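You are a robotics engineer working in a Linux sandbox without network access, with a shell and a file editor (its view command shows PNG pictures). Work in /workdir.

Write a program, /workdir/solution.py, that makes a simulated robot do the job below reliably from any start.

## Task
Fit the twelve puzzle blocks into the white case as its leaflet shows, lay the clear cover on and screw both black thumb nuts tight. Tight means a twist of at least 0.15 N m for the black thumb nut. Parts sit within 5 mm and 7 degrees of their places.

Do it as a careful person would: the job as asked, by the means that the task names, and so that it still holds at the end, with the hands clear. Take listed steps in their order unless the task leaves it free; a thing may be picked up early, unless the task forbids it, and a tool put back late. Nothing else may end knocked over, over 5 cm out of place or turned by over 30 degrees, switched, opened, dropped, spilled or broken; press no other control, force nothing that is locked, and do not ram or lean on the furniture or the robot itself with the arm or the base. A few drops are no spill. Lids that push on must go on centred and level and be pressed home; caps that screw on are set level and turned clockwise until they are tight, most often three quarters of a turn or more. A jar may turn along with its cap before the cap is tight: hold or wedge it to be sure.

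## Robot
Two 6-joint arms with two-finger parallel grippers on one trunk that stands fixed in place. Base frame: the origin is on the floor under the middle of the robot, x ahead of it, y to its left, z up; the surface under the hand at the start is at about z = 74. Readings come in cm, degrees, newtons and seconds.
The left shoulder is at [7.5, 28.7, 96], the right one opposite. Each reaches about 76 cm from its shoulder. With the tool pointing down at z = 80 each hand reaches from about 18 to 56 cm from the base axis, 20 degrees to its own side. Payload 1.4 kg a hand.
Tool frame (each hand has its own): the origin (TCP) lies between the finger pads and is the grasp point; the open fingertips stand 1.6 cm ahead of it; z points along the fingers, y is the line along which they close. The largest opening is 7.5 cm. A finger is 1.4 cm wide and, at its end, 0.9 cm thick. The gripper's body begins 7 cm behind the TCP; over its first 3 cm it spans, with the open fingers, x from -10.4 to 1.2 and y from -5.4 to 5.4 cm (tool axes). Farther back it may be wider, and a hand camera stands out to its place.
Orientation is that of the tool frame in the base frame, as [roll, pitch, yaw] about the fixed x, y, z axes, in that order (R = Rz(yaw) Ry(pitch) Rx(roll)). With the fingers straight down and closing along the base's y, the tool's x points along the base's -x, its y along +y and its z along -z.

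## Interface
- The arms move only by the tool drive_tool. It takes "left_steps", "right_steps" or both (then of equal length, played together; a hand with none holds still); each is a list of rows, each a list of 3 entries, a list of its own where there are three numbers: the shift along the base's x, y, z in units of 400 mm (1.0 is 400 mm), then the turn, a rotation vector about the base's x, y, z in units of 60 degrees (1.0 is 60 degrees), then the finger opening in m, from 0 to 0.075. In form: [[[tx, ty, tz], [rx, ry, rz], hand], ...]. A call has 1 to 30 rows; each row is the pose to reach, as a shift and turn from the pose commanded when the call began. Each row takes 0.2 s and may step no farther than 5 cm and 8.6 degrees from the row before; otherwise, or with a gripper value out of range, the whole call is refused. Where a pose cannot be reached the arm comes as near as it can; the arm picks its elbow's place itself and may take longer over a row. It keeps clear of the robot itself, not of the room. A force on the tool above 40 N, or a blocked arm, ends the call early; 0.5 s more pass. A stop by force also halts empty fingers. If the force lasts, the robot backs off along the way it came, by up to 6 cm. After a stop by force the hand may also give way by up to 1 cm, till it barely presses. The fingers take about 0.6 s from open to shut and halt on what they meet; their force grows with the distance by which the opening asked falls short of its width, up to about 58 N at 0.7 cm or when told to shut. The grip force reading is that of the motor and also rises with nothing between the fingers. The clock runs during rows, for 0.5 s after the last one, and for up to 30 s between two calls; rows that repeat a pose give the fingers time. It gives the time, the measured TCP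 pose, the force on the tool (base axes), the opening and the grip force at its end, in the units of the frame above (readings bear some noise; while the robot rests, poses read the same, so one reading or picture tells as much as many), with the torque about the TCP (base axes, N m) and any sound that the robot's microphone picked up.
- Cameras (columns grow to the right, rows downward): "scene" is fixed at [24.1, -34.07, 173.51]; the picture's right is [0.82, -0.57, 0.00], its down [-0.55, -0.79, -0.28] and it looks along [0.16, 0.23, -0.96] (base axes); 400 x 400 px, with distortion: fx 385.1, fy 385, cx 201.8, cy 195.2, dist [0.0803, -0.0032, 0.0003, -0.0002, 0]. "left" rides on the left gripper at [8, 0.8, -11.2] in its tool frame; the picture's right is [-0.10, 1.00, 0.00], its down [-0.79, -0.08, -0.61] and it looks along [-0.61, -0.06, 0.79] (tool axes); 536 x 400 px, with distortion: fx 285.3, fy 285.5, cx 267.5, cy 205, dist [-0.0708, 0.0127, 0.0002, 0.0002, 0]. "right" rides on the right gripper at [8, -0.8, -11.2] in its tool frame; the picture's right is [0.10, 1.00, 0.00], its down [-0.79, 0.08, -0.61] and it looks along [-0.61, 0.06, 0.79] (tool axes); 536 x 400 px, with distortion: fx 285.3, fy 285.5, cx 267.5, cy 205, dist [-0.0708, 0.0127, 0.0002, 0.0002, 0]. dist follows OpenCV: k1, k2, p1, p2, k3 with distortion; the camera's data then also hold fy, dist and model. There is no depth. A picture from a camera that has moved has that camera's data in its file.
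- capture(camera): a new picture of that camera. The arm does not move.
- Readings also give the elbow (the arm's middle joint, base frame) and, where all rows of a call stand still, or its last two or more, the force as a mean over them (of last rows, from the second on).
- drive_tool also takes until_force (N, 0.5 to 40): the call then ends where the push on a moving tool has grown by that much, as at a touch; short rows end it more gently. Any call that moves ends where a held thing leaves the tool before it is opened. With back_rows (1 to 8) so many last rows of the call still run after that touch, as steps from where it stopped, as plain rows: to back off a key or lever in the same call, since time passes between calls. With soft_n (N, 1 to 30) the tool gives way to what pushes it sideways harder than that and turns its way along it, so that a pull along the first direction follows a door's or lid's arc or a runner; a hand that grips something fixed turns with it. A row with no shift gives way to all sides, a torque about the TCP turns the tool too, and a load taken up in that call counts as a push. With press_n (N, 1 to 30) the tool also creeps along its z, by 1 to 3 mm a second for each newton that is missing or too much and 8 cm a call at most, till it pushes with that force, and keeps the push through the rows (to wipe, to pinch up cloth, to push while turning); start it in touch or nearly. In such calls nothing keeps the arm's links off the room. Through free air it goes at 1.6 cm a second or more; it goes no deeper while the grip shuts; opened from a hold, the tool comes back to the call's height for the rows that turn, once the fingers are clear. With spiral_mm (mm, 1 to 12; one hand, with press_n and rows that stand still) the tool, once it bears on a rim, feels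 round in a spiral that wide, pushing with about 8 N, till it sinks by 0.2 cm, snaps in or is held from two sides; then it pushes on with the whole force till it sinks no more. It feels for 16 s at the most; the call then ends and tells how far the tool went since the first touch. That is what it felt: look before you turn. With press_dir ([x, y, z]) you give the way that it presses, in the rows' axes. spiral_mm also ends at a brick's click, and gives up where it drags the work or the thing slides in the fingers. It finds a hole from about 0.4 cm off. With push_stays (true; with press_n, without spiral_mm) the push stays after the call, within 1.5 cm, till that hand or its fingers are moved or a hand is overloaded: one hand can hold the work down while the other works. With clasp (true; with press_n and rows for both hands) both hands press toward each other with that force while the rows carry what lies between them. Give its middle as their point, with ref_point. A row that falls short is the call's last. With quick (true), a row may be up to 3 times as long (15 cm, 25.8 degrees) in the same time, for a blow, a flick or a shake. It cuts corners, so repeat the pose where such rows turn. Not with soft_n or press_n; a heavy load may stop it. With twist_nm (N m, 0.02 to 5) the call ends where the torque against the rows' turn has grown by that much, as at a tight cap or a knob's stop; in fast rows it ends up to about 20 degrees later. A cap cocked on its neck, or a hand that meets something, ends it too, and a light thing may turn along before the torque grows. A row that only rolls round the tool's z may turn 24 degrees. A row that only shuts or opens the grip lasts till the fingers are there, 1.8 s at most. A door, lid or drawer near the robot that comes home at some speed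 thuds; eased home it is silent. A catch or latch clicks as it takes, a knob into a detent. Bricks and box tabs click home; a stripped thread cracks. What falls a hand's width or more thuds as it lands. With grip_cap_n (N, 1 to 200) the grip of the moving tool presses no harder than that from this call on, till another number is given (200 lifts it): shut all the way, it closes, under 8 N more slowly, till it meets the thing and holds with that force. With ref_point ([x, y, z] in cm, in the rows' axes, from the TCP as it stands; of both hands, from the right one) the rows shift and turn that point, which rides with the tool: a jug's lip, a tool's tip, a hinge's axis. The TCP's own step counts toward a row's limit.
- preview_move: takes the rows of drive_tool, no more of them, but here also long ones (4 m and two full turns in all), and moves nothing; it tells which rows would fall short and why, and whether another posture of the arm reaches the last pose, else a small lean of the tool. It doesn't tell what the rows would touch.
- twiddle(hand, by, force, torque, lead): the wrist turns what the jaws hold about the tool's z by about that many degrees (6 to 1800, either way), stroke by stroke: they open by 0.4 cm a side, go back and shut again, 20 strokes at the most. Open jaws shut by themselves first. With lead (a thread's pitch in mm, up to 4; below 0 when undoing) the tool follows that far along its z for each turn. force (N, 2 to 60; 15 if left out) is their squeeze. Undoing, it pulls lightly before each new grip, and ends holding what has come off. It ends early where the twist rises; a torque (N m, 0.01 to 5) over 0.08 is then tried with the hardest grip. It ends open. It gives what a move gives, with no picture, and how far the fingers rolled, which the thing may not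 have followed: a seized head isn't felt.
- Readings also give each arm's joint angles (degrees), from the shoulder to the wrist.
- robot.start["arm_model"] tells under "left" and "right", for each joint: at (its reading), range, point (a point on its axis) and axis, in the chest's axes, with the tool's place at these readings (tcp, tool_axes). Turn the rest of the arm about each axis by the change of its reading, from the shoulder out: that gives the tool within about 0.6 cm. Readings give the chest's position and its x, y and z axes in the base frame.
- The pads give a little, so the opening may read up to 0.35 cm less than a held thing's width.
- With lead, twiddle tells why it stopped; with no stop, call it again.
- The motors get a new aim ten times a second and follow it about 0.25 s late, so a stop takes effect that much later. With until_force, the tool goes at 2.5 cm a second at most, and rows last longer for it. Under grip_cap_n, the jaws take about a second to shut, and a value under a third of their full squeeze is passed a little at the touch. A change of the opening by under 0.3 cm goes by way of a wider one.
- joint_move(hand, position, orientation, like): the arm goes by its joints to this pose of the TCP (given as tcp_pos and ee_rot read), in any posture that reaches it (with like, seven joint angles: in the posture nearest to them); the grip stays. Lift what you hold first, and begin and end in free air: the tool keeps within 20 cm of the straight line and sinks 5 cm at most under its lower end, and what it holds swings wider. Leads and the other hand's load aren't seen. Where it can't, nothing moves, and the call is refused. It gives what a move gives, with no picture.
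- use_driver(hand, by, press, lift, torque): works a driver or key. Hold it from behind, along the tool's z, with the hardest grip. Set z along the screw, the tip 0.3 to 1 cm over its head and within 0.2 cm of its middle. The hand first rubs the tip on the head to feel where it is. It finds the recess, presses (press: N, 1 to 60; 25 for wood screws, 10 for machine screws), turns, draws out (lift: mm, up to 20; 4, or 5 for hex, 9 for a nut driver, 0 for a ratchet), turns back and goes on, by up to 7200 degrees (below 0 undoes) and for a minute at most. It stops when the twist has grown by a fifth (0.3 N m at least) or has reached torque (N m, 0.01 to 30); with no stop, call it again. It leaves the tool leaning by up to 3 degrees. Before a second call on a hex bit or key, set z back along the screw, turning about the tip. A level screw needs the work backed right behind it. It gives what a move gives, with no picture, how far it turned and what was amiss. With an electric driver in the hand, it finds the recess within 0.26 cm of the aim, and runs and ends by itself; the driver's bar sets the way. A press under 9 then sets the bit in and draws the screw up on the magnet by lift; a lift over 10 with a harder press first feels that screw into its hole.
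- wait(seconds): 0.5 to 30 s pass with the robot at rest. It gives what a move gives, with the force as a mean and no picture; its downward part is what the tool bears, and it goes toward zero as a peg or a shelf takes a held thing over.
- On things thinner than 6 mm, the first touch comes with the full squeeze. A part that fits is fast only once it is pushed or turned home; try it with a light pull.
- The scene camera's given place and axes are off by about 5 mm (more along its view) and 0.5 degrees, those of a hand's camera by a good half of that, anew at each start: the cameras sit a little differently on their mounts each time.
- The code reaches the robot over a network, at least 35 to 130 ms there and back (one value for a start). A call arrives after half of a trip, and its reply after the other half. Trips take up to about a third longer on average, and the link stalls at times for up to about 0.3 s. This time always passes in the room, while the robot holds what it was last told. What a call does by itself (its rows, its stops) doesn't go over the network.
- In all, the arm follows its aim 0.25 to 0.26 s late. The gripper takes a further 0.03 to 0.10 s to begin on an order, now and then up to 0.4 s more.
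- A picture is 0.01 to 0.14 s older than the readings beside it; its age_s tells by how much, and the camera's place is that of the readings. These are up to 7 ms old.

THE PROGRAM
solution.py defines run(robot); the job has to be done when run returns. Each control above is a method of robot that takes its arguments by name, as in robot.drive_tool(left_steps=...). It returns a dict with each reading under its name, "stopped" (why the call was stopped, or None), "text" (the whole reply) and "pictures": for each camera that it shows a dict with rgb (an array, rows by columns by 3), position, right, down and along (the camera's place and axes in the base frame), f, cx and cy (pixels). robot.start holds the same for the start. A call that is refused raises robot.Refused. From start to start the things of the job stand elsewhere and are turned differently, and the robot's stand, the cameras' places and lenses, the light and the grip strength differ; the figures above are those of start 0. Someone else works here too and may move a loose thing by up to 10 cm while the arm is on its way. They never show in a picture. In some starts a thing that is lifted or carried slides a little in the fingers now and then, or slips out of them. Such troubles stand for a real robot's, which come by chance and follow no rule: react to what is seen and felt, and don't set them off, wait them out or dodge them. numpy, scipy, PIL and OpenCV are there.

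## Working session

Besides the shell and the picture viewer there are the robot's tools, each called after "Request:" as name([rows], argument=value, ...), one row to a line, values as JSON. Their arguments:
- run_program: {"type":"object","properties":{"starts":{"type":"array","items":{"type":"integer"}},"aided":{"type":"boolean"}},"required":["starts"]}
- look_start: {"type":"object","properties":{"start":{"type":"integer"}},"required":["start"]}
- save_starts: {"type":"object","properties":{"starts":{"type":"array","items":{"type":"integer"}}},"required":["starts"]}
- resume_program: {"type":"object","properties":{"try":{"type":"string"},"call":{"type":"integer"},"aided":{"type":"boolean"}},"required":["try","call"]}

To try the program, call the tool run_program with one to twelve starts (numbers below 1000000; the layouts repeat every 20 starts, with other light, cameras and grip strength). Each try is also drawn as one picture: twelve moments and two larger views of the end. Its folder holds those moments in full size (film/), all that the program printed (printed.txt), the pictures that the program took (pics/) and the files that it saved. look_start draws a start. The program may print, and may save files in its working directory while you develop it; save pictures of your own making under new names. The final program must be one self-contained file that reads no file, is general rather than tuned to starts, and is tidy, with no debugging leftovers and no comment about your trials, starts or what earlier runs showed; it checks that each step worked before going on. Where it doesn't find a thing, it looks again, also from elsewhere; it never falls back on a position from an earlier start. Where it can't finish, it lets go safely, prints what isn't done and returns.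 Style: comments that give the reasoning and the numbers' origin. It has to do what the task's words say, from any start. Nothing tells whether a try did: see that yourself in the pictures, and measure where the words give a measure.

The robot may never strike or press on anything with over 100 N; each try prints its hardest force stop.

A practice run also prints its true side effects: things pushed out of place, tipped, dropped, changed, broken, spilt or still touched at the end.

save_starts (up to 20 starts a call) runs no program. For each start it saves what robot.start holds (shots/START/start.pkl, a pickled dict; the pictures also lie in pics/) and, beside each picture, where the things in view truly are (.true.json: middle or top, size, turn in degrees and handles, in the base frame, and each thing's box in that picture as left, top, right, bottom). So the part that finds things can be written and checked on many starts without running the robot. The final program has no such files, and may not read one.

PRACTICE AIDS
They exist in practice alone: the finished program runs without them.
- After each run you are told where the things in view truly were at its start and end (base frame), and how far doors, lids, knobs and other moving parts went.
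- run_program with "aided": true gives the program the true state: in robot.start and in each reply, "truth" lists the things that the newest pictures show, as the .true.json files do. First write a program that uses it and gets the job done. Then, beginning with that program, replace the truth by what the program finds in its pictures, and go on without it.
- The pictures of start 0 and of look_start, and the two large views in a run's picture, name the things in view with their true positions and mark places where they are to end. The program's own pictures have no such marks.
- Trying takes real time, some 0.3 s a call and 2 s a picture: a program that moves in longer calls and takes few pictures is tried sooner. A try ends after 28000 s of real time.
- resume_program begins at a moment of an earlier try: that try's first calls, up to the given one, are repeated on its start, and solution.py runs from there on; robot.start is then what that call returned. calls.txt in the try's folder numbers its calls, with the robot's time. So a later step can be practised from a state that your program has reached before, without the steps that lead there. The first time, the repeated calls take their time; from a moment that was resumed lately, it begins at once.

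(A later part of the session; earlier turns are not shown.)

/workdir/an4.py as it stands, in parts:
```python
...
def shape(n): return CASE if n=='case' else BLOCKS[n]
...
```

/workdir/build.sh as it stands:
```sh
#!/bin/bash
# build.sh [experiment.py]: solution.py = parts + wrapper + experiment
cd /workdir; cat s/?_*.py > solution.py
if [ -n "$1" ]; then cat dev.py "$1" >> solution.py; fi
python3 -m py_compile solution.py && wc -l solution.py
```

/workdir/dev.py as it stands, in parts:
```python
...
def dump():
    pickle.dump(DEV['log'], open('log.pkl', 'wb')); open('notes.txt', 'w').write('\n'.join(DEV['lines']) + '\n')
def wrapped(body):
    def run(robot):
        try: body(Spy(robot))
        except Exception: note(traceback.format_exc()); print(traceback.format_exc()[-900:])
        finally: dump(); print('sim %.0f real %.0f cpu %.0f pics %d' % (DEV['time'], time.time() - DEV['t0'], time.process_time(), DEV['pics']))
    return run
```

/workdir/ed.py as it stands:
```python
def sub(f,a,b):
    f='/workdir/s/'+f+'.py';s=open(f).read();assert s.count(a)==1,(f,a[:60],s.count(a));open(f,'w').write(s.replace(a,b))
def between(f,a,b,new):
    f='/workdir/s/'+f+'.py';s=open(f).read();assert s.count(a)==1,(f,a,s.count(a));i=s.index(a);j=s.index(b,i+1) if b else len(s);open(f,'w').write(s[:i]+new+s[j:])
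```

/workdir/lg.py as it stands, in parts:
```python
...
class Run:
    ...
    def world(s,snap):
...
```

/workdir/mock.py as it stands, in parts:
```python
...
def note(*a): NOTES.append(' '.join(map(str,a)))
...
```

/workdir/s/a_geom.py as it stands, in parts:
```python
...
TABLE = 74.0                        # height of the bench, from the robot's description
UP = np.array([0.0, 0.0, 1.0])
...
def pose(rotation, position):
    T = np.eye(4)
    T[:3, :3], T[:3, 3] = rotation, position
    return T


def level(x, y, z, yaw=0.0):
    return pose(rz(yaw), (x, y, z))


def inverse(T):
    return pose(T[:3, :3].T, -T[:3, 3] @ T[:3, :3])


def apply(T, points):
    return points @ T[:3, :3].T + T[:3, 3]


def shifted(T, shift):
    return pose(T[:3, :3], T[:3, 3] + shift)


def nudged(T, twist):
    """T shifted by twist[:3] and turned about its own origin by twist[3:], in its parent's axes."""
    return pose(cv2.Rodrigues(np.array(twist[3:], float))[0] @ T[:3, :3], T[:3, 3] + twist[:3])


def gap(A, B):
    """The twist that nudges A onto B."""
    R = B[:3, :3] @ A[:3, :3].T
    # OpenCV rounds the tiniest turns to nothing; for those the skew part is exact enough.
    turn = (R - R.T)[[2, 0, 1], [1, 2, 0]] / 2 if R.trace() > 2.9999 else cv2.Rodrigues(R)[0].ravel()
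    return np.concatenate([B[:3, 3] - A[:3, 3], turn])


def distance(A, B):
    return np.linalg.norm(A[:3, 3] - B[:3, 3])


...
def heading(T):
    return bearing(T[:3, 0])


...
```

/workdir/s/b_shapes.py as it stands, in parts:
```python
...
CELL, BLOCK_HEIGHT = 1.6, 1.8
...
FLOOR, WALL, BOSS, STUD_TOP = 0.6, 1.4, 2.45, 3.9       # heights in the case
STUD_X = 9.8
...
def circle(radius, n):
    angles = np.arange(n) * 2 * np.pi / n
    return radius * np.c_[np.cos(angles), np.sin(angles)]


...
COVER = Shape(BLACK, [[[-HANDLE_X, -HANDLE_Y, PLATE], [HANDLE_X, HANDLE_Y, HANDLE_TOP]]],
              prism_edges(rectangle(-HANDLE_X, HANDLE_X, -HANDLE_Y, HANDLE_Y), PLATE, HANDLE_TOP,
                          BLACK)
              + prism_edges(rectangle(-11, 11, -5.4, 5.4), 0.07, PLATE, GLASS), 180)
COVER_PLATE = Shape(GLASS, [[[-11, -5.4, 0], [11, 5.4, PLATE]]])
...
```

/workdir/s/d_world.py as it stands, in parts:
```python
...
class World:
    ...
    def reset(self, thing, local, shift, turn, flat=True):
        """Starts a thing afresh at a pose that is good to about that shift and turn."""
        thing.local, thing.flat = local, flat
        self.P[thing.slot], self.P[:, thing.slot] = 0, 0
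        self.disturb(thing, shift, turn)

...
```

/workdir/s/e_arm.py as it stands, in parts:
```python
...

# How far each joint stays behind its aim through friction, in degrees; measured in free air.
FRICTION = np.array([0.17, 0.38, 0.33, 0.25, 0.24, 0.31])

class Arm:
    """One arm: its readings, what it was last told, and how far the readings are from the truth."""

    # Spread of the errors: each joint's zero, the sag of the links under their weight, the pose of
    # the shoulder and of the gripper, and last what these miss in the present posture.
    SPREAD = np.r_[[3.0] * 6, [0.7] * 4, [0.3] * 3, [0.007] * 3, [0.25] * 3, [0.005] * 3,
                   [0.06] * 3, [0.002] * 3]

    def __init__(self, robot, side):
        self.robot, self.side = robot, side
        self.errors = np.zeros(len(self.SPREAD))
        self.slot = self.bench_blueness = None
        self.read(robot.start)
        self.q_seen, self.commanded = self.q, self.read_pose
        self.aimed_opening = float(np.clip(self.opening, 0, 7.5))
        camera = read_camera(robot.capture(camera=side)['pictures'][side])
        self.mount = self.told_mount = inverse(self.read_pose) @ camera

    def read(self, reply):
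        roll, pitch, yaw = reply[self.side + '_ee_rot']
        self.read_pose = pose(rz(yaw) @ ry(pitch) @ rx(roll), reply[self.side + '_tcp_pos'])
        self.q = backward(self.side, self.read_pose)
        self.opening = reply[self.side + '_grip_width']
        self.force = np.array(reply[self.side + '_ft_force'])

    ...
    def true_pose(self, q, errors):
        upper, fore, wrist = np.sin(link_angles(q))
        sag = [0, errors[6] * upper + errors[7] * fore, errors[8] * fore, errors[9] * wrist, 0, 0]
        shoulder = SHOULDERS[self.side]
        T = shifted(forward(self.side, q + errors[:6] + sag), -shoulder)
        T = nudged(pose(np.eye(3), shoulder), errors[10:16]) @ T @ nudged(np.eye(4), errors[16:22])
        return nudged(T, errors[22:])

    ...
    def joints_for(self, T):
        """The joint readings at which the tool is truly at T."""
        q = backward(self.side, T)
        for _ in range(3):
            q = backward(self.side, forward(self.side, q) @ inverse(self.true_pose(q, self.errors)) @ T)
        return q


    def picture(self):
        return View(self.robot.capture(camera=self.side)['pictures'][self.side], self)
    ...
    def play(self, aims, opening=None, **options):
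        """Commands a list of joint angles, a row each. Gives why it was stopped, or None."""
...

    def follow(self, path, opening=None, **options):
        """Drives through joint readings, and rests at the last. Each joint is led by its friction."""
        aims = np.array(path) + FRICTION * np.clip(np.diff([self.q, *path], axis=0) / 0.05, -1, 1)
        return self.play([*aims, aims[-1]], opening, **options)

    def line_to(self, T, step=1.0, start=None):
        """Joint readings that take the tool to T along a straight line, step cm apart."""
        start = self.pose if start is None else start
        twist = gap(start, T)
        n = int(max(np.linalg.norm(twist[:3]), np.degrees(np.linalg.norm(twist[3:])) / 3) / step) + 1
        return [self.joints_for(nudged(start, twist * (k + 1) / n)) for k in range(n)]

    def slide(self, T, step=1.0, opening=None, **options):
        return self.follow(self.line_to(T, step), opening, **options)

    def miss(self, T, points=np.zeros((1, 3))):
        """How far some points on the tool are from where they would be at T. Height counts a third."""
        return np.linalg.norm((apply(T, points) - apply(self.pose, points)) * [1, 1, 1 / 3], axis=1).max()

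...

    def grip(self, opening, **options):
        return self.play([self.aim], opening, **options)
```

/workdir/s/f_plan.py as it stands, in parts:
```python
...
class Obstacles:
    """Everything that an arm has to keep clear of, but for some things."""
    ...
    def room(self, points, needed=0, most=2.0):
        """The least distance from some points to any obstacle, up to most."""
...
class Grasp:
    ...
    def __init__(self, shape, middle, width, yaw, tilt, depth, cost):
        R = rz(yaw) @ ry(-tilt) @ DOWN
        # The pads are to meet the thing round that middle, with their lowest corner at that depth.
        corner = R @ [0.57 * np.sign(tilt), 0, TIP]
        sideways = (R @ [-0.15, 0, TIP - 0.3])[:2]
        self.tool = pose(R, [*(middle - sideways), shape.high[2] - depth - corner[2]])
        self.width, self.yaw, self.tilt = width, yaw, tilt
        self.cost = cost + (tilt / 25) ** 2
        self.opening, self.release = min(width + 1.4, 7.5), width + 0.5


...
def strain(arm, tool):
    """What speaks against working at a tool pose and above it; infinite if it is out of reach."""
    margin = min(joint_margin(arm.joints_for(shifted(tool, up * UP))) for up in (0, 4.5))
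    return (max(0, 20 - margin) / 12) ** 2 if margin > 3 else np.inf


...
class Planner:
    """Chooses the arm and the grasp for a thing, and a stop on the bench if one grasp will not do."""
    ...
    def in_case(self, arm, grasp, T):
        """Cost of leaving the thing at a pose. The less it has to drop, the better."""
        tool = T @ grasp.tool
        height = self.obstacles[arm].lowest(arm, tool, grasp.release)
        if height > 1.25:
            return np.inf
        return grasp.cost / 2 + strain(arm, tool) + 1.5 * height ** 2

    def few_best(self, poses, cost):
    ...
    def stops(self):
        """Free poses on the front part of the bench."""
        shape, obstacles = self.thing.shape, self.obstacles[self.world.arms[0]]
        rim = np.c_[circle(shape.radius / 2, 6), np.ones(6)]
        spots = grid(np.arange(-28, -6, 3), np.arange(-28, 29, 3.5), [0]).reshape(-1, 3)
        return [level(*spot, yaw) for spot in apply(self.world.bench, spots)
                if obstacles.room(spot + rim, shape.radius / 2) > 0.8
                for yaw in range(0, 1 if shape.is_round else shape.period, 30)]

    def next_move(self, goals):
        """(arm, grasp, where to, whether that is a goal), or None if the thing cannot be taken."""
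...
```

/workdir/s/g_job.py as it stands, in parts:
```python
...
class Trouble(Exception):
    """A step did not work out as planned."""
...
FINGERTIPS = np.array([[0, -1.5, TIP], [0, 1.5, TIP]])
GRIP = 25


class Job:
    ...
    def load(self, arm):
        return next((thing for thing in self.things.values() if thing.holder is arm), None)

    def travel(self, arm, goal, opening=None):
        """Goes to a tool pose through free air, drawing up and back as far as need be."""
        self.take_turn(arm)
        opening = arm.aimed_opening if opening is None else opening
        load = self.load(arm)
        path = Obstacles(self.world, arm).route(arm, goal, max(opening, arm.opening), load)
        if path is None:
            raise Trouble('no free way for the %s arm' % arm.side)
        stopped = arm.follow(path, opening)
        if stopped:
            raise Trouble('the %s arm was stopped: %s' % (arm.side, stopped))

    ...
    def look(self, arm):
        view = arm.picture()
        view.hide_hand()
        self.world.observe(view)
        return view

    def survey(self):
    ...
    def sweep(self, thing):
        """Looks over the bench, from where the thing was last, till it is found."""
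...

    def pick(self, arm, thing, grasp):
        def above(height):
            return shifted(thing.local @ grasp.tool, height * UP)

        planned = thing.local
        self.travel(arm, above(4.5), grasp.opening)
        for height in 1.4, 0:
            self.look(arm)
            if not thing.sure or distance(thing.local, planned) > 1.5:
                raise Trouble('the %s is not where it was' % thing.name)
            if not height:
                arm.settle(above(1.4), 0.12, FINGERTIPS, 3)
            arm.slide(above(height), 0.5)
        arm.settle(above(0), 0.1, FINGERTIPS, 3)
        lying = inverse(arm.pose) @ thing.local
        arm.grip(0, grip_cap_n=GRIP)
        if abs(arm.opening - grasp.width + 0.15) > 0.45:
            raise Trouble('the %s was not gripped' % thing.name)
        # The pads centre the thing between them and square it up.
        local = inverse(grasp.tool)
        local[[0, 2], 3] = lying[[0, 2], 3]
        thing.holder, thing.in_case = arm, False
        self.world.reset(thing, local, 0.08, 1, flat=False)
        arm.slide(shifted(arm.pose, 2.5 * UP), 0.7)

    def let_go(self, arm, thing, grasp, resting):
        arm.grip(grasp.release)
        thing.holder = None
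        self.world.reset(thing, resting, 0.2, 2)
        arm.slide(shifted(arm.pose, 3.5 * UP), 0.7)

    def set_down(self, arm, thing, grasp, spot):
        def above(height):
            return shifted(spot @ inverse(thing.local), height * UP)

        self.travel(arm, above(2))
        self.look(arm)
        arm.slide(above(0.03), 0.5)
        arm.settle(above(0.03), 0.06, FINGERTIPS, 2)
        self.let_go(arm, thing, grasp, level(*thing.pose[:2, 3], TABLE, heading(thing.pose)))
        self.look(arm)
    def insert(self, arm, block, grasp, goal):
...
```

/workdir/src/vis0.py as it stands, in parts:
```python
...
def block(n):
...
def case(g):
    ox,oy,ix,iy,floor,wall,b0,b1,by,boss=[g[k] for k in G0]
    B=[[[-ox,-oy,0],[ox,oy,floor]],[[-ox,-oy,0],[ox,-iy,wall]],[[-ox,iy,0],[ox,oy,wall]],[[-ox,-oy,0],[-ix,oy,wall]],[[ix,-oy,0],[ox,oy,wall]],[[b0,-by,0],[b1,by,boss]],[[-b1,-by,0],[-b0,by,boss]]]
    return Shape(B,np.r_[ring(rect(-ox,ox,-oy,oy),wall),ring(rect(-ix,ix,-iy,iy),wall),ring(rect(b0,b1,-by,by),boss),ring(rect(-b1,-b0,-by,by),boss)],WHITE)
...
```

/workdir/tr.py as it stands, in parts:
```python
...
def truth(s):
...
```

View /workdir/start0/pics/000_scene.png

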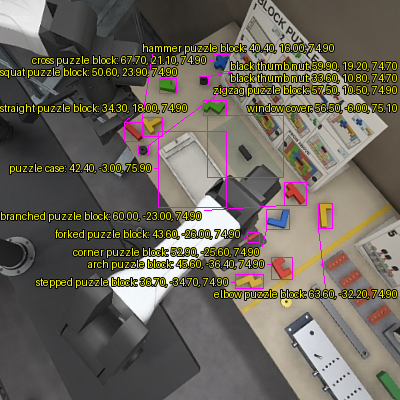

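```bash
cd /workdir; cp -r s s_bak3; cat > /tmp/p.py <<'EOF'
import sys; sys.path.insert(0,'/workdir')
from ed import *
between('e_arm','# How far each joint stays','class Arm','''# Friction holds a joint up to 0.4 degrees off its aim and lets go with a jump, so small corrections
# only hunt. But a landing repeats to about 0.5 mm if all joints come from the same side, and if it
# comes down at 2 mm a row; it then ends 3.3 mm high. All this was measured in free air.
WIND_UP = np.array([0.5, -1, -1.5, 1, 0.7, 0.7])
USUAL_LEAD = np.array([0, 0, -0.33, 0, 0, 0])


''')
sub('e_arm',"        self.q_seen, self.commanded = self.q, self.read_pose\n","        self.q_seen, self.commanded, self.lead = self.q, self.read_pose, USUAL_LEAD\n")
sub('e_arm',"        return q\n\n\n    def picture","        return q\n\n    def picture")
between('e_arm','    def follow(','    def line_to','''    def follow(self, path, opening=None, **options):
        """Drives through joint angles, and rests at the last."""
        return self.play([*path, path[-1]], opening, **options)

''')
between('e_arm','    def miss(','    def grip','''    def land(self, T):
        """Comes down the last centimetre to a pose in free air, and learns from what it misses."""
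        top = shifted(nudged(T, self.lead), UP)
        q = self.joints_for(top)
        stopped = self.follow([q + WIND_UP] * 3 + [q] + self.line_to(shifted(top, -UP), 0.2, top))
        self.used_lead, self.lead = self.lead, self.lead + 0.6 * gap(self.pose, T)
        return stopped

    def lower(self, T, step=0.2, **options):
        """Goes on from a landing, with the joints kept as taut as they are."""
        return self.follow(self.line_to(nudged(T, self.lead), step, self.true_pose(self.aim, self.errors)),
                           **options)

    def miss(self, T, points):
        """How far sideways some points on the tool are from where they would be at T."""
        return np.linalg.norm((apply(T, points) - apply(self.pose, points))[:, :2], axis=1).max()

''')
EOF
python3 /tmp/p.py; cat t12.py; cat tr.py; python3 -c "
import pickle;print(pickle.load(open('bench.pkl','rb')))"; cat dbg.py
```

```text
from lg import *
def rp(o,side):
    r,p,y=o[side+'_ee_rot'];return pose(rz(y)@ry(p)@rx(r),o[side+'_tcp_pos'])
def moves(nm):
    r=Run(nm);st=pickle.load(open('shots/%d/start.pkl'%(int(nm.split('_')[1])%20),'rb'));cmd={s:rp(st,s) for s in('left','right')};q={s:backward(s,cmd[s]) for s in cmd};out=[];t=0
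    for e in r.calls:
        if e['name']!='drive_tool': continue
        side='left' if 'left_steps' in e['kw'] else 'right';rows=e['kw'][side+'_steps'];a0=backward(side,cmd[side])
        Ts=[nudged(cmd[side],np.r_[np.array(a)*40,np.radians(np.array(b)*60)]) for a,b,g in rows];cmd[side]=Ts[-1]
        q1=backward(side,rp(e['o'],side));out.append(dict(side=side,n=e['n'],a0=a0,aims=np.array([backward(side,T) for T in Ts]),q0=q[side],q1=q1,o=e['o'],dt=e['o']['time']-t));t=e['o']['time']
        for s in q: q[s]=backward(s,rp(e['o'],s))
    return out
if __name__=='__main__':
    im=np.full((600,1500,3),255,np.uint8)
    for nm in sys.argv[1:]:
      for m in moves(nm):
        if len(m['aims'])==2 and np.abs(m['aims'][0]-m['aims'][1]).max()<1e-6:
            for j in range(6):
                x=m['aims'][-1][j]-m['q0'][j];y=m['q1'][j]-m['q0'][j]
                cv2.circle(im,(int(250+500*(j%3)+x*150),int(150+300*(j//3)-y*150)),2,(255,0,0) if m['side']=='left' else (0,0,255),-1)
    for j in range(6):
        cx,cy=250+500*(j%3),150+300*(j//3);cv2.line(im,(cx-240,cy),(cx+240,cy),(0,0,0));cv2.line(im,(cx-150,cy+150),(cx+150,cy-150),(0,160,0))
        for k in range(-3,4): cv2.line(im,(cx+75*k,cy-4),(cx+75*k,cy+4),(0,0,0))
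    show([im],1)
import json,pickle
def truth(s):
    T={}
    for c in ['scene','left','right']:
        for t in json.load(open(f'/workdir/shots/{s}/pics/000_{c}.true.json'))['things']:
            n=t['name'].replace(' puzzle block','')
            if 'nut' in n:
                T.setdefault('nuts',[])
                if not any(q['centre']==t['centre'] for q in T['nuts']): T['nuts'].append(t)
            else: T[n]=t
    return T
{0: (65.4, np.float64(-6.299999999999855), np.float64(-5.299999999999855)), 1: (61.0, np.float64(-5.599999999999817), np.float64(-4.599999999999817)), 2: (58.2, np.float64(3.600000000000179), np.float64(4.600000000000179)), 3: (63.0, np.float64(4.5000000000002025), np.float64(5.5000000000002025)), 4: (64.6, np.float64(-4.799999999999777), np.float64(-3.799999999999777)), 5: (63.5, -4, -4.2), 6: (54.3, -11, -9.2), 7: (58.7, -7, -4.3), 8: (59.4, 7.6, 10.8), 9: (54.4, -0.5, 0.8), 10: (59.0, np.float64(4.000000000000195), np.float64(5.000000000000195)), 11: (61.6, np.float64(0.5000000000002132), np.float64(1.5000000000002132)), 12: (64.8, np.float64(4.100000000000193), np.float64(5.100000000000193)), 13: (64.5, np.float64(9.300000000000196), np.float64(10.300000000000196)), 14: (60.2, np.float64(4.800000000000196), np.float64(5.800000000000196)), 15: (65.9, np.float64(3.9000000000001833), np.float64(4.900000000000183)), 16: (63.1, np.float64(4.200000000000177), np.float64(5.200000000000177)), 17: (63.6, np.float64(9.500000000000234), np.float64(10.500000000000234)), 18: (57.1, np.float64(-1.199999999999818), np.float64(-0.1999999999998181)), 19: (64.3, -10.7, -8.9)}
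from PIL import Image
np.set_printoptions(precision=2,suppress=True,linewidth=200)
LAST={}
_commit=Fit.commit
def commit(s):
    LAST['txt']=' '.join('%s%s%d/%d'%(t.name[:2],'*' if t in s.former else ':',a*100,n) for t,(a,n) in getattr(s,'support',{}).items())
    s.view.camera=s.camera();s.view.near=s.bodies();_commit(s)
Fit.commit=commit
def draw(view,scale=2,near=None):
    im=cv2.resize(view.rgb,None,fx=scale,fy=scale,interpolation=cv2.INTER_CUBIC)
    m=cv2.resize(np.uint8(view.label==HAND),None,fx=scale,fy=scale,interpolation=cv2.INTER_NEAREST);im[cv2.dilate(m,np.ones((3,3)))>m]=(255,128,0)
    near=near or view.near
    if near:
      e=Edges(view,[(t.shape,T) for t,T in near.items()],[],view.camera[2,:3],2)
      if len(e.body):
        for u,ww,dd in zip(e.pixel,e.weight,e.offset):
            x,y=np.round((u+.5)*scale-.5).astype(int);im[y:y+2,x:x+2]=(255,0,255) if ww==0 else (0,255,255) if abs(dd)<.8 else (0,0,0)
    return im[::-1,::-1]
def show(ims,cols=2):
    ims=list(ims)
    while len(ims)%cols: ims.append(ims[0]*0)
    Image.fromarray(np.vstack([np.hstack(ims[i:i+cols]) for i in range(0,len(ims),cols)])).save('/workdir/v/a.png')
```

```bash
cd /workdir; cat > /tmp/p.py <<'EOF'
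import sys; sys.path.insert(0,'/workdir')
from ed import *
sub('e_arm',"        self.used_lead, self.lead = self.lead, self.lead + 0.6 * gap(self.pose, T)\n","        self.lead = self.lead + 0.6 * gap(self.pose, T)\n")
sub('g_job',"        stopped = arm.follow(path, opening)\n","        arm.lead = USUAL_LEAD\n        stopped = arm.follow(path, opening)\n")
sub('g_job',"GRIP = 25\n","")
between('g_job','    def pick(',None,'''    def pick(self, arm, thing, grasp):
        def above(height):
            return shifted(thing.local @ grasp.tool, height * UP)

        def check():
            self.look(arm)
            if not thing.sure or distance(thing.local, planned) > 1.5:
                raise Trouble('the %s is not where it was' % thing.name)

        planned, clear = thing.local, grasp.depth + 0.7
        self.travel(arm, above(clear + 3), grasp.opening)
        check()
        for within in 0.12, 0.16, 0.2, 0.3:
            arm.land(above(clear))
            check()
            note('land', 10 * (arm.pose - above(clear))[:3, 3])
            if arm.miss(above(clear), FINGERTIPS) < within:
                break
        arm.lower(above(0))
        note('down', 10 * (arm.pose - above(0))[:3, 3])
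        lying = inverse(arm.pose) @ thing.local
        arm.grip(0)
        note('gripped %.2f' % arm.opening)
        if abs(arm.opening - grasp.width + 0.15) > 0.45:
            raise Trouble('the %s was not gripped' % thing.name)
        # The pads centre the thing between them and square it up.
        local = inverse(grasp.tool)
        local[[0, 2], 3] = lying[[0, 2], 3]
        thing.holder, thing.in_case = arm, False
        self.world.reset(thing, local, 0.08, 1, flat=False)
        arm.slide(shifted(arm.pose, 2.8 * UP), 0.7)

    def let_go(self, arm, thing, grasp, resting):
        arm.grip(grasp.release)
        thing.holder = None
        self.world.reset(thing, resting, 0.2, 2)
        arm.slide(shifted(arm.pose, 3.8 * UP), 0.7)

    def set_down(self, arm, thing, grasp, spot):
        def above(height):
            return shifted(spot @ inverse(thing.local), height * UP)

        self.travel(arm, above(2.5))
        arm.land(above(1))
        self.look(arm)
        arm.lower(above(0))
        self.let_go(arm, thing, grasp, level(*thing.pose[:2, 3], TABLE, heading(thing.pose)))
        self.look(arm)

    def tool_for(self, thing, goal, height=0):
        """Where the tool has to be to hold a thing that high over a place in the case."""
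        return shifted(self.case.local @ goal @ inverse(thing.local), height * UP)

    def off_goal(self, thing, goal):
        twist = gap(goal, inverse(self.case.local) @ thing.pose)
        return np.r_[10 * twist[:3], np.degrees(twist[3:])]

    def line_up(self, arm, thing, goal, height, points):
        """Brings some points of a held thing exactly over their places in the case."""
        self.travel(arm, self.tool_for(thing, goal, height + 1.7))
        self.look(arm)
        for within in 0.06, 0.07, 0.08, 0.1, 0.13:
            arm.land(self.tool_for(thing, goal, height))
            self.look(arm)
            miss = arm.miss(self.tool_for(thing, goal, height), apply(thing.local, points))
            note('lined', self.off_goal(thing, goal), 'miss %.2f' % (10 * miss), 'F', arm.force)
            if miss < within:
                return

    def insert(self, arm, block, grasp, goal):
        self.line_up(arm, block, goal, BLOCK_HEIGHT + 0.3, block.shape.corners)
        lowest = Obstacles(self.world, arm).lowest(arm, self.tool_for(block, goal), grasp.release)
        arm.lower(self.tool_for(block, goal, lowest))
        self.look(arm)
        note('in hand', block.name, 'lowest %.1f' % (10 * lowest), self.off_goal(block, goal), 'F', arm.force)
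        self.let_go(arm, block, grasp, self.case.local @ goal)
        self.world.reset(block, block.local, 0.2, 3, flat=False)
        block.in_case = True
        self.look(arm)
        note('PLACED', block.name, block.sure, self.off_goal(block, goal))

    def fetch(self, thing, goals):
        """Picks a thing up in a way that suits one of its goals; gives the arm, grasp and goal."""
        while True:
            if not thing.sure:
                self.sweep(thing)
            move = Planner(self.world, thing).next_move([self.case.local @ goal for goal in goals])
            if move is None:
                raise Trouble('the %s is out of reach' % thing.name)
            arm, grasp, target, final = move
            goal = inverse(self.case.local) @ target
            note('MOVE', thing.name, arm.side, 'w %.1f yaw %d tilt %d' % (grasp.width, grasp.yaw, grasp.tilt), None if final else target[:2, 3])
            self.pick(arm, thing, grasp)
            if final:
                return arm, grasp, goal
            self.set_down(arm, thing, grasp, target)

    def fit_block(self, block):
        goals = [block.shape.home @ level(0, 0, 0, yaw) for yaw in range(0, 360, block.shape.period)]
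        arm, grasp, goal = self.fetch(block, goals)
        self.insert(arm, block, grasp, goal)

    def lay_cover(self):
        cover = self.world.cover
        arm, grasp, goal = self.fetch(cover, [level(0, 0, BOSS, yaw) for yaw in (0, 180)])
        self.look(arm)
        holes = np.array([[STUD_X, 0, 0], [-STUD_X, 0, 0]])
        self.line_up(arm, cover, goal, STUD_TOP - BOSS + 0.4, holes)
        arm.lower(self.tool_for(cover, goal))
        self.look(arm)
        note('in hand', self.off_goal(cover, goal), 'F', arm.force)
        self.let_go(arm, cover, grasp, self.case.local @ goal)
        self.world.reset(cover, cover.local, 0.2, 3, flat=False)
        cover.in_case = True
        self.look(arm)
        note('PLACED', cover.sure, self.off_goal(cover, goal))
''')
sub('f_plan',"        self.width, self.yaw, self.tilt = width, yaw, tilt\n        self.cost = cost + (tilt / 25) ** 2\n","        self.width, self.yaw, self.tilt, self.depth = width, yaw, tilt, depth\n        self.cost = cost + (tilt / 25) ** 2\n")
sub('f_plan',"        return grasp.cost / 2 + strain(arm, tool) + 1.5 * height ** 2\n","""        # A leaning hand sees the case at a flat angle.
        return grasp.cost / 2 + strain(arm, tool) + 1.5 * height ** 2 + (max(grasp.tilt, 0) / 18) ** 2
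""")
sub('f_plan',"""        rim = np.c_[circle(shape.radius / 2, 6), np.ones(6)]
""","""        radius = (COVER_PLATE if shape is COVER else shape).radius
        rim = np.c_[circle(radius / 2, 6), np.full(6, 0.4)]
""")
sub('f_plan',"obstacles.room(spot + rim, shape.radius / 2) > 0.8","obstacles.room(spot + rim, radius / 2) > 0.8")
EOF
python3 /tmp/p.py
cat > x/e4.py <<'EOF'
def body(robot):
    job = Job(robot); job.survey(); w = job.world
    job.lay_cover(); dump()
    nut = min((job.things[k] for k in ('first nut', 'second nut') if job.things[k].local is not None), key=lambda t: t.local[0, 3])
    left = 1 if (job.case.local @ [1, 0, 0, 0])[1] > 0 else -1
    Planner.in_case = lambda s, arm, grasp, T: np.inf if grasp.tilt else grasp.cost / 2 + strain(arm, T @ grasp.tool) + (arm.joints_for(T @ grasp.tool)[5] / 60) ** 2
    arm, grasp, goal = job.fetch(nut, [level(left * STUD_X, 0, STUD_TOP, yaw) for yaw in range(0, 360, 30)])
    job.line_up(arm, nut, goal, 0.4, np.zeros((1, 3)))
    for h in 0, -0.3, -0.6, -1.0:
        arm.lower(job.tool_for(nut, goal, h)); job.look(arm)
        note('h', h, job.off_goal(nut, goal), arm.force)
    for i in range(6):
        o = robot.twiddle(hand=arm.side, by=180, lead=1.0, torque=0.25, force=15); arm.read(o); arm.commanded = arm.read_pose
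        note(o['text'][:o['text'].find('time')][:600], '|', o['stopped'], 'z', job.off_goal(nut, goal), arm.q, arm.opening)
        if nut.holder:
            T = nut.pose; nut.holder = None; w.reset(nut, level(*T[:3, 3]), 0.3, 3, flat=False)
        job.look(arm)
    arm.slide(shifted(arm.pose, 4 * UP), 0.7, 4); job.look(arm)
run = wrapped(body)
EOF
./build.sh x/e4.py; python3 - <<'EOF'
import sys; sys.path.insert(0,'/workdir')
from tr import truth
for n in range(20):
    T=truth(n); print(n,'case',T['puzzle case']['centre'][:2],'cover',T['window cover']['centre'][:2],T['window cover']['yaw'],'nuts',[t['centre'][:2] for t in T['nuts']])
EOF
```

```text
1680 solution.py
0 case [42.4, -3.0] cover [56.5, -6.0] -90.0 nuts [[33.6, 10.8], [59.9, 19.2]]
1 case [38.0, -4.9] cover [51.5, -6.0] -90.0 nuts [[30.2, 12.0], [32.0, 27.1]]
2 case [34.9, 4.5] cover [50.7, 5.8] -84.0 nuts [[55.3, 26.4], [29.4, 21.9]]
3 case [40.0, 3.8] cover [54.5, 0.1] -81.0 nuts [[39.7, 30.9], [41.0, 36.6]]
4 case [41.6, -6.9] cover [55.2, -5.2] -92.0 nuts [[64.1, 26.4], [60.6, 20.9]]
5 case [36.9, -13.0] cover [56.5, -6.0] -90.0 nuts [[37.5, 1.2], [35.0, 20.6]]
6 case [29.5, -11.2] cover [43.5, -10.8] -94.0 nuts [[34.3, 6.1], [52.7, 15.6]]
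7 case [36.6, -2.3] cover [50.7, -5.7] -92.0 nuts [[33.3, 12.9], [40.2, 18.6]]
8 case [37.6, 9.6] cover [51.5, 9.0] -90.0 nuts [[57.3, 35.1], [27.8, 15.2]]
9 case [30.6, -0.4] cover [45.9, -1.9] -87.0 nuts [[35.1, 17.0], [49.7, 22.4]]
10 case [35.2, 3.7] cover [51.5, 4.0] -90.0 nuts [[43.7, 35.2], [66.2, 36.7]]
11 case [38.6, -0.8] cover [53.6, 0.5] -82.0 nuts [[56.6, 26.1], [43.9, 33.5]]
12 case [41.5, 4.0] cover [57.3, 5.4] -90.0 nuts [[57.7, 22.9], [60.6, 28.6]]
13 case [41.5, 9.0] cover [56.5, 10.8] -89.0 nuts [[37.9, 27.4], [67.5, 35.7]]
14 case [37.2, 4.5] cover [52.6, 5.0] -90.0 nuts [[30.8, 20.9], [55.4, 26.2]]
15 case [42.9, 4.6] cover [57.6, 3.1] -90.0 nuts [[32.1, 4.3], [34.6, 21.1]]
16 case [40.0, 5.3] cover [55.6, 2.8] -93.0 nuts [[70.6, 30.8], [39.5, 34.2]]
17 case [40.6, 6.6] cover [56.0, 9.2] -90.0 nuts [[34.2, 21.4], [33.7, 34.8]]
18 case [34.1, -0.5] cover [49.0, -0.8] -91.0 nuts [[35.9, 23.7], [60.1, 28.9]]
19 case [39.9, -11.1] cover [56.3, -11.1] 91.0 nuts [[59.0, 5.3], [53.7, 6.9]]
```

Request:
run_program(starts=[1,9,17])

```text
start 1: the program ran to its end; ended at 107 s after 45 calls; force stops 1, the hardest at 40 N; side effects: pz window is still touched; picture: runs/010_start1/film.png
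truly, at the start (base frame, cm): puzzle case middle [38.0, -4.9, 75.9], turned -86.0 degrees; straight puzzle block middle [52.2, 26.4, 74.9], turned -7.0 degrees; squat puzzle block middle [32.4, 20.7, 74.9], turned 3.0 degrees; branched puzzle block middle [51.2, -28.6, 74.9], turned -112.0 degrees; corner puzzle block middle [31.6, -35.8, 74.9], turned 151.0 degrees; elbow puzzle block middle [59.5, -32.8, 74.9], turned 149.0 degrees; cross puzzle block middle [44.3, 25.7, 74.9], turned -69.0 degrees; forked puzzle block middle [31.5, -25.5, 74.9], turned 160.0 degrees; zigzag puzzle block middle [42.0, 15.7, 74.9], turned -37.0 degrees; arch puzzle block middle [43.4, -21.6, 74.9], turned -39.0 degrees; hammer puzzle block middle [50.7, 14.9, 74.9], turned -139.0 degrees; stair puzzle block middle [68.2, 23.8, 74.9], turned 62.0 degrees; stepped puzzle block middle [44.6, -30.7, 74.9], turned 95.0 degrees; window cover middle [51.5, -6.0, 75.1], turned -90.0 degrees; black thumb nut middle [30.2, 12.0, 74.7], turned 20.0 degrees; black thumb nut middle [32.0, 27.1, 74.7], turned 17.0 degrees
truly, at the end (base frame, cm): puzzle case middle [38.0, -4.9, 75.9], turned -86.0 degrees; straight puzzle block middle [52.2, 26.4, 74.9], turned -7.0 degrees; squat puzzle block middle [32.4, 20.7, 74.9], turned 3.0 degrees; branched puzzle block middle [51.2, -28.6, 74.9], turned -112.0 degrees; corner puzzle block middle [31.6, -35.8, 74.9], turned 151.0 degrees; elbow puzzle block middle [59.5, -32.8, 74.9], turned 149.0 degrees; cross puzzle block middle [44.3, 25.7, 74.9], turned -69.0 degrees; forked puzzle block middle [31.5, -25.5, 74.9], turned 160.0 degrees; zigzag puzzle block middle [42.0, 15.7, 74.9], turned -37.0 degrees; arch puzzle block middle [43.4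, -21.6, 74.9], turned -39.0 degrees; hammer puzzle block middle [50.7, 14.9, 74.9], turned -139.0 degrees; stair puzzle block middle [68.2, 23.8, 74.9], turned 62.0 degrees; stepped puzzle block middle [44.6, -30.7, 74.9], turned 95.0 degrees; window cover middle [50.6, -6.3, 75.8], turned -90.0 degrees; black thumb nut middle [30.2, 12.0, 74.7], turned 20.0 degrees; black thumb nut middle [32.0, 27.1, 74.7], turned 17.0 degrees
Traceback (most recent call last):
  File "solution.py", line 1658, in run
    try: body(Spy(robot))
         ~~~~^^^^^^^^^^^^
  File "solution.py", line 1664, in body
    job.lay_cover(); dump()
    ~~~~~~~~~~~~~^^
  File "solution.py", line 1603, in lay_cover
    self.line_up(arm, cover, goal, STUD_TOP - BOSS + 0.4, holes)
    ~~~~~~~~~~~~^^^^^^^^^^^^^^^^^^^^^^^^^^^^^^^^^^^^^^^^^^^^^^^^
  File "solution.py", line 1555, in line_up
    self.travel(arm, self.tool_for(thing, goal, height + 1.7))
    ~~~~~~~~~~~^^^^^^^^^^^^^^^^^^^^^^^^^^^^^^^^^^^^^^^^^^^^^^^
  File "solution.py", line 1426, in travel
    raise Trouble('no free way for the %s arm' % arm.side)
<run_path>.Trouble: no free way for the right arm

sim 107 real 218 cpu 50 pics 20

start 9: the program ran to its end; ended at 277 s after 95 calls; force stops 0; side effects: none; picture: runs/010_start9/film.png
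truly, at the start (base frame, cm): puzzle case middle [30.6, -0.4, 75.9], turned -94.0 degrees; straight puzzle block middle [44.2, 30.0, 74.9], turned 116.0 degrees; squat puzzle block middle [24.1, 26.4, 74.9], turned -78.0 degrees; branched puzzle block middle [50.6, -29.6, 74.9], turned -98.0 degrees; corner puzzle block middle [42.7, -29.9, 74.9], turned 1.0 degrees; elbow puzzle block middle [61.4, -30.3, 74.9], turned 169.0 degrees; cross puzzle block middle [40.0, 22.5, 74.9], turned 100.0 degrees; forked puzzle block middle [49.2, -19.3, 74.9], turned 46.0 degrees; zigzag puzzle block middle [31.3, 25.5, 74.9], turned 87.0 degrees; arch puzzle block middle [34.0, -28.3, 74.9], turned 163.0 degrees; hammer puzzle block middle [46.3, 14.7, 74.9], turned -76.0 degrees; stair puzzle block middle [23.6, 17.7, 74.9], turned 130.0 degrees; stepped puzzle block middle [34.8, -18.4, 74.9], turned -160.0 degrees; window cover middle [45.9, -1.9, 75.1], turned -87.0 degrees; black thumb nut middle [35.1, 17.0, 74.7], turned -94.0 degrees; black thumb nut middle [49.7, 22.4, 74.7], turned -9.0 degrees
truly, at the end (base frame, cm): puzzle case middle [31.5, -0.1, 75.9], turned -99.0 degrees; straight puzzle block middle [44.2, 30.0, 74.9], turned 116.0 degrees; squat puzzle block middle [24.1, 26.4, 74.9], turned -78.0 degrees; branched puzzle block middle [50.6, -29.6, 74.9], turned -98.0 degrees; corner puzzle block middle [42.7, -29.9, 74.9], turned 1.0 degrees; elbow puzzle block middle [61.4, -30.3, 74.9], turned 169.0 degrees; cross puzzle block middle [40.0, 22.5, 74.9], turned 100.0 degrees; forked puzzle block middle [49.2, -19.3, 74.9], turned 46.0 degrees; zigzag puzzle block middle [31.3, 25.5, 74.9], turned 87.0 degrees; arch puzzle block middle [34.0,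 -28.3, 74.9], turned 163.0 degrees; hammer puzzle block middle [46.3, 14.7, 74.9], turned -76.0 degrees; stair puzzle block middle [23.6, 17.7, 74.9], turned 130.0 degrees; stepped puzzle block middle [34.8, -18.4, 74.9], turned -160.0 degrees; window cover middle [31.6, -0.3, 77.5], turned -99.0 degrees; black thumb nut middle [33.0, 9.5, 77.9], turned -93.0 degrees; black thumb nut middle [49.7, 22.4, 74.7], turned -9.0 degrees
sim 277 real 479 cpu 60 pics 42

start 17: the program ran to its end; ended at 282 s after 93 calls; force stops 0; side effects: none; picture: runs/010_start17/film.png
truly, at the start (base frame, cm): puzzle case middle [40.6, 6.6, 75.9], turned -88.0 degrees; straight puzzle block middle [37.0, 41.4, 74.9], turned 133.0 degrees; squat puzzle block middle [46.9, 24.2, 74.9], turned -171.0 degrees; branched puzzle block middle [68.9, -19.2, 74.9], turned -52.0 degrees; corner puzzle block middle [48.6, -17.2, 74.9], turned -141.0 degrees; elbow puzzle block middle [59.6, -18.1, 74.9], turned 165.0 degrees; cross puzzle block middle [67.4, 37.3, 74.9], turned 102.0 degrees; forked puzzle block middle [36.0, -12.1, 74.9], turned -175.0 degrees; zigzag puzzle block middle [37.4, 28.3, 74.9], turned 140.0 degrees; arch puzzle block middle [36.3, -19.7, 74.9], turned -165.0 degrees; hammer puzzle block middle [46.6, 33.8, 74.9], turned -73.0 degrees; stair puzzle block middle [57.4, 27.4, 74.9], turned 33.0 degrees; stepped puzzle block middle [53.4, -6.5, 74.9], turned 11.0 degrees; window cover middle [56.0, 9.2, 75.1], turned -90.0 degrees; black thumb nut middle [34.2, 21.4, 74.7], turned 36.0 degrees; black thumb nut middle [33.7, 34.8, 74.7], turned 75.0 degrees
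truly, at the end (base frame, cm): puzzle case middle [41.4, 8.9, 75.9], turned -94.0 degrees; straight puzzle block middle [37.0, 41.3, 74.9], turned 131.0 degrees; squat puzzle block middle [46.9, 24.2, 74.9], turned -171.0 degrees; branched puzzle block middle [68.9, -19.2, 74.9], turned -52.0 degrees; corner puzzle block middle [48.6, -17.2, 74.9], turned -141.0 degrees; elbow puzzle block middle [59.6, -18.1, 74.9], turned 165.0 degrees; cross puzzle block middle [67.4, 37.3, 74.9], turned 102.0 degrees; forked puzzle block middle [36.0, -12.1, 74.9], turned -175.0 degrees; zigzag puzzle block middle [37.4, 28.3, 74.9], turned 140.0 degrees; arch puzzle block middle [36.3, -19.7, 74.9], turned -165.0 degrees; hammer puzzle block middle [46.6, 33.8, 74.9], turned -73.0 degrees; stair puzzle block middle [57.4, 27.4, 74.9], turned 33.0 degrees; stepped puzzle block middle [53.4, -6.5, 74.9], turned 11.0 degrees; window cover middle [41.3, 8.8, 77.5], turned 86.0 degrees; black thumb nut middle [34.2, 21.4, 74.7], turned 36.0 degrees; black thumb nut middle [42.0, 18.7, 77.8], turned 22.0 degrees
sim 282 real 485 cpu 57 pics 41
```

```bash
cd /workdir; for n in 1 9 17; do echo == $n; grep -v "look .*rough" runs/010_start$n/notes.txt | grep -v '^  \|^Trace' | cut -c1-330; done
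```

```text
== 1
 102.0 #41 p19 look 19 r  0.4s 
 102.0 #41 p19 land [-13.81  -7.94 -19.56]
 103.9 #42 p19 STOPPED drive_tool stopped in row 4 (right hand): the arm was blocked (hand on something outside); the commanded pose is now the measured one
 103.9 #42 p19 down [-14.59  -8.36  -3.89]
 105.0 #43 p19 gripped 1.31
 106.7 #45 p20 look 20 r  0.3s ca:79/279 co:100/94 fi:46/13
 106.7 #45 p20 Traceback (most recent call last):
<run_path>.Trouble: no free way for the right arm

== 9
 102.0 #43 p19 look 19 r  0.2s T:100/31 ca:98/257 co:100/133
 105.1 #45 p20 look 20 r  0.2s T:100/26 ca:98/261 co:100/130
 105.1 #45 p20 lined [-1.9  -1.24 15.84  0.18  0.05  0.03] miss 2.30 F [ 0.2  0.5 -0.3]
 108.2 #47 p21 look 21 r  0.3s T:100/24 ca:96/265 co:100/129
 108.2 #47 p21 lined [ 0.08 -0.74 17.71 -0.18  0.08 -0.04] miss 0.81 F [-0.4  1.3 -0.8]
 111.3 #49 p22 look 22 r  0.2s T:100/24 ca:96/265 co:100/130
 111.3 #49 p22 lined [ 0.39  0.07 17.58  0.04  0.06  0.24] miss 0.62 F [-0.8  0.  -0.5]
 114.4 #51 p23 look 23 r  0.2s T:100/21 ca:98/274 co:100/130
 114.4 #51 p23 in hand [0.09 0.53 0.04 0.02 0.18 0.18] F [-0.3  0.1 -0.1]
 117.7 #54 p24 look 24 r  0.2s T:100/31 ca:96/264 co:100/135
 117.7 #54 p24 PLACED True [ 0.08  0.54 -0.33  0.24 -0.05  0.23]
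 117.7 #54 p24 MOVE second nut left w 2.5 yaw 90 tilt 0 None
 129.1 #58 p25 look 25 l  0.3s I:100/25 X:100/24 Z:98/64 T:100/23 ca:90/249 co:97/40 se:100/27
 132.3 #60 p26 look 26 l  0.3s I:100/39 X:100/23 Z:97/79 T:93/15 ca:86/259 co:92/38 se:100/39
 132.3 #60 p26 land [ 1.18 -1.4  -0.46]
 135.4 #62 p27 look 27 l  0.3s I:100/35 X:100/22 Z:98/95 T:92/13 ca:83/257 co:100/37 se:97/39
 135.4 #62 p27 land [ 0.16 -0.41 -0.7 ]
 138.2 #63 p27 down [ 0.26 -0.98 -1.03]
 139.1 #64 p27 gripped 2.46
 143.2 #67 p28 look 28 l  0.3s X:100/43 T:100/34 U:100/14 N:100/24 ca:82/247 co:100/83 fi:84/13 se:96/27
 146.3 #69 p29 look 29 l  0.3s X:100/32 T:97/39 U:100/15 N:100/21 ca:91/253 co:100/71 se:100/27
 146.3 #69 p29 lined [ 1.23  0.94  3.95  0.31 -0.52  0.  ] miss 1.55 F [ 0.2 -0.3  0.8]
 149.5 #71 p30 look 30 l  0.3s X:96/32 T:97/39 U:100/15 N:100/21 ca:87/249 co:100/72 se:100/27
 149.5 #71 p30 lined [ 0.48  0.79  3.   -0.01 -0.18 -0.06] miss 0.93 F [-0.6  0.3  0.1]
 152.7 #73 p31 look 31 l  0.3s X:100/32 T:97/39 U:100/15 N:100/21 ca:90/248 co:100/72 se:100/27
 152.7 #73 p31 lined [ 0.34 -0.01  3.84 -0.13  0.11 -0.06] miss 0.34 F [ 0.5 -0.7  1.2]
 154.3 #75 p32 look 32 l  0.3s X:96/33 T:97/39 U:100/15 N:100/21 ca:91/236 co:100/71 se:100/27
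 154.3 #75 p32 h 0 [ 0.39  0.25 -0.83 -0.27  0.13 -0.11] [0.2 0.3 0.1]
 155.8 #77 p33 look 33 l  0.3s X:96/32 T:97/39 U:100/15 N:100/22 ca:86/236 co:100/71 se:100/27
 155.8 #77 p33 h -0.3 [ 0.52  0.6  -2.52 -0.22  0.1  -0.15] [ 0.1 -0.1  0.4]
 157.4 #79 p34 look 34 l  0.3s X:100/30 T:97/39 U:100/15 N:100/22 ca:86/234 co:100/71 se:100/27
 157.4 #79 p34 h -0.6 [ 1.27  0.79 -5.88 -0.11 -0.17 -0.22] [ 0.6 -0.6 -0.1]
 159.4 #81 p35 look 35 l  0.3s X:100/30 T:94/39 U:100/15 N:100/22 ca:85/235 co:100/72 se:100/27
 159.4 #81 p35 h -1.0 [ 1.39  0.97 -5.97 -0.15 -0.19 -0.27] [1.3 0.6 3. ]
 176.9 #82 p35  | None z [-0.41  4.02 -7.68 -0.12  0.39  1.14] [-38.39  32.32 107.97  37.6    1.55  -7.19] 3.9
 176.9 #83 p36 look 36 l  0.3s X:100/33 T:97/34 U:100/17 N:100/23 ca:79/256 co:100/70 se:100/40
 194.9 #84 p36  | None z [  0.7    2.16  -6.72   0.07  -0.26 123.41] [-37.    32.93 107.1   37.54   2.51  -7.2 ] 3.9
 194.9 #85 p37 look 37 l  0.3s X:100/34 T:96/32 U:100/17 N:100/25 ca:63/277 co:100/76 se:15/19
 213.3 #86 p37  | None z [  3.03  -0.77  -6.69   0.09  -0.26 123.96] [-36.47  33.18 107.1   37.12   2.88  -7.57] 3.9
 213.3 #87 p38 look 38 l  0.4s X:97/35 T:96/31 U:100/17 N:100/30 ca:64/282 co:100/77 se:18/16
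 231.4 #88 p38  | None z [  3.39  -2.94  -6.67   0.1   -0.25 124.61] [-35.76  32.88 107.68  36.     3.29  -7.27] 3.93
 231.4 #89 p39 look 39 l  0.4s X:100/35 T:93/29 U:100/17 N:100/27 ca:64/288 co:100/85 se:26/19
 249.5 #90 p39  | None z [  5.5   -5.41  -6.65   0.1   -0.24 125.28] [-35.17  32.85 107.89  35.07   3.83  -6.87] 3.93
 249.5 #91 p40 look 40 l  0.4s X:100/34 T:96/30 U:100/15 N:96/27 ca:60/297 co:100/86 se:9/21
 274.7 #92 p40  | None z [  6.32  -8.11  -6.65   0.11  -0.24 126.07] [-36.35  34.22 105.58  35.51   2.98  -5.24] 5.95
 274.7 #93 p41 look 41 l  0.5s X:97/34 T:96/28 U:100/16 N:92/25 ca:59/308 co:100/65 se:0/31
 277.2 #95 p42 look 42 l  0.4s X:100/48 T:100/36 U:100/15 N:100/31 ca:83/293 co:100/87 fi:100/14 se:7/27
== 17
 101.0 #41 p18 look 18 l  0.2s Z:96/25 ca:65/201 co:100/133
 111.4 #44 p19 look 19 l  0.2s N:100/23 ca:99/261 co:100/134
 114.6 #46 p20 look 20 l  0.2s N:100/20 ca:98/252 co:100/134
 114.6 #46 p20 lined [ 1.18 -0.09 15.83 -0.02 -0.9   0.12] miss 1.23 F [-0.1  0.3 -0.7]
 117.8 #48 p21 look 21 l  0.2s N:100/20 ca:100/257 co:100/134
 117.8 #48 p21 lined [ 0.62  0.1  17.15 -0.14 -0.42 -0.16] miss 0.73 F [ 0.1 -0.5 -0.6]
 121.1 #50 p22 look 22 l  0.2s N:100/15 ca:100/258 co:100/133
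 121.1 #50 p22 lined [ 0.2   0.17 17.48 -0.14 -0.01  0.2 ] miss 0.54 F [ 0.2  0.5 -1.4]
 124.1 #52 p23 look 23 l  0.2s N:100/15 ca:100/248 co:100/133
 124.1 #52 p23 in hand [ 0.12  0.16  0.14 -0.07 -0.04  0.19] F [ 0.2  0.8 -0.8]
 127.5 #55 p24 look 24 l  0.2s N:100/23 ca:99/255 co:100/79
 127.5 #55 p24 PLACED True [-0.73 -1.22 -0.15  0.19  2.06 -0.64]
 127.5 #55 p24 MOVE first nut left w 2.5 yaw 120 tilt 0 None
 136.6 #58 p25 look 25 l  0.2s P:100/43 Z:100/51 W:100/16 fi:100/29 se:100/42
 139.8 #60 p26 look 26 l  0.2s P:100/48 Z:100/71 W:100/16 fi:100/38 se:100/24
 139.8 #60 p26 land [ 1.56  2.47 -1.25]
 143.0 #62 p27 look 27 l  0.2s P:100/48 Z:100/70 W:100/16 fi:100/39 se:96/25
 143.0 #62 p27 land [ 0.12 -0.89 -0.86]
 145.8 #63 p27 down [ 0.75 -0.22  1.47]
 146.9 #64 p27 gripped 2.35
 151.8 #67 p28 look 28 l  0.3s P:97/48 V:100/14 F:100/17 T:95/24 W:100/32 ca:85/248 co:100/86 fi:100/25 se:100/15
 155.2 #69 p29 look 29 l  0.3s P:96/55 V:100/14 Z:100/12 F:100/14 T:100/10 W:100/35 ca:81/256 co:100/77 fi:100/25 se:100/16
 155.2 #69 p29 lined [ 0.72  1.63  3.32  0.16 -0.44 -0.26] miss 1.79 F [0.  0.8 0.3]
 158.6 #71 p30 look 30 l  0.3s P:98/54 V:100/15 Z:100/14 F:100/13 T:100/12 W:100/34 ca:81/252 co:100/75 fi:100/25 se:100/19
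 158.6 #71 p30 lined [ 0.34 -0.49  3.92  0.19  0.03  0.01] miss 0.60 F [-0.1  0.6  0.4]
 160.5 #73 p31 look 31 l  0.3s P:98/55 V:100/15 Z:100/16 F:100/12 W:97/35 ca:84/243 co:100/74 fi:100/25 se:100/19
 160.5 #73 p31 h 0 [ 0.17 -0.4  -0.42  0.17  0.2  -0.06] [-0.8 -0.5 -0.3]
 162.3 #75 p32 look 32 l  0.3s P:98/55 V:100/15 Z:100/13 F:100/10 W:97/35 ca:81/249 co:100/75 fi:100/25 se:100/17
 162.3 #75 p32 h -0.3 [ 1.01  1.17 -2.23  0.31  0.22 -0.11] [-0.5  0.7  1.9]
 164.1 #77 p33 look 33 l  0.3s P:98/57 V:100/16 Z:100/12 W:97/35 ca:81/248 co:100/76 fi:100/25 se:100/17
 164.1 #77 p33 h -0.6 [ 0.83  1.77 -4.06  0.38  0.16 -0.17] [-0.4 -0.4  0.1]
 165.8 #79 p34 look 34 l  0.3s P:98/57 V:100/16 Z:100/15 W:97/35 ca:87/244 co:100/76 fi:100/25 se:100/17
 165.8 #79 p34 h -1.0 [ 0.51  1.81 -5.91  0.47  0.11 -0.26] [-0.3 -0.2  3.2]
 183.7 #80 p34  | None z [-3.3   4.42 -9.46 -0.18  0.36  1.04] [-21.38  40.43  93.82  44.44   1.1    4.32] 3.85
 183.7 #81 p35 look 35 l  0.3s P:98/57 V:94/17 Z:100/17 W:97/35 ca:79/259 co:100/75 fi:100/39 se:94/17
 202.1 #82 p35  | None z [  0.64   1.89  -6.57   0.19  -0.54 150.14] [-20.53  40.98  93.05  44.56   1.3    4.07] 3.85
 202.1 #83 p36 look 36 l  0.3s P:98/58 V:100/17 Z:100/16 T:100/13 W:97/36 ca:79/270 co:100/78 fi:100/39 se:100/15
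 220.6 #84 p36  | None z [  1.11   0.21  -6.06  -6.33   1.18 152.14] [-19.45  41.3   92.68  44.39   1.95   4.85] 3.84
 220.6 #85 p37 look 37 l  0.4s P:100/59 V:100/17 Z:100/14 T:100/16 W:94/38 ca:79/277 co:100/84 fi:22/22 se:100/13
 239.1 #86 p37  | None z [  5.77  -2.85  -6.08  -6.35   1.17 152.62] [-18.61  41.79  91.85  44.76   2.44   4.79] 3.84
 239.1 #87 p38 look 38 l  0.4s P:100/59 V:100/17 Z:100/13 T:100/17 W:100/41 ca:75/284 co:100/90 fi:9/21 se:90/10
 259.4 #88 p38  | None z [  8.89  -4.37  -6.08  -6.36   1.17 152.77] [-17.88  41.84  92.29  44.39   2.73   4.72] 3.84
 259.4 #89 p39 look 39 l  0.4s P:100/59 V:100/17 Z:100/17 T:100/18 W:100/41 ca:79/283 co:100/84 fi:19/21 se:85/14
 279.3 #90 p39  | None z [ 11.33  -5.52  -6.08  -6.31   1.24 151.28] [-17.37  42.24  92.21  43.75   2.56   4.73] 3.84
 279.3 #91 p40 look 40 l  0.4s P:100/55 V:90/11 Z:100/16 T:100/23 W:100/40 ca:68/332 co:100/98 fi:6/16 se:83/12
 281.9 #93 p41 look 41 l  0.4s P:100/49 V:100/15 Z:100/10 T:95/45 W:100/33 ca:86/288 co:100/98 fi:3/26 se:91/12
```

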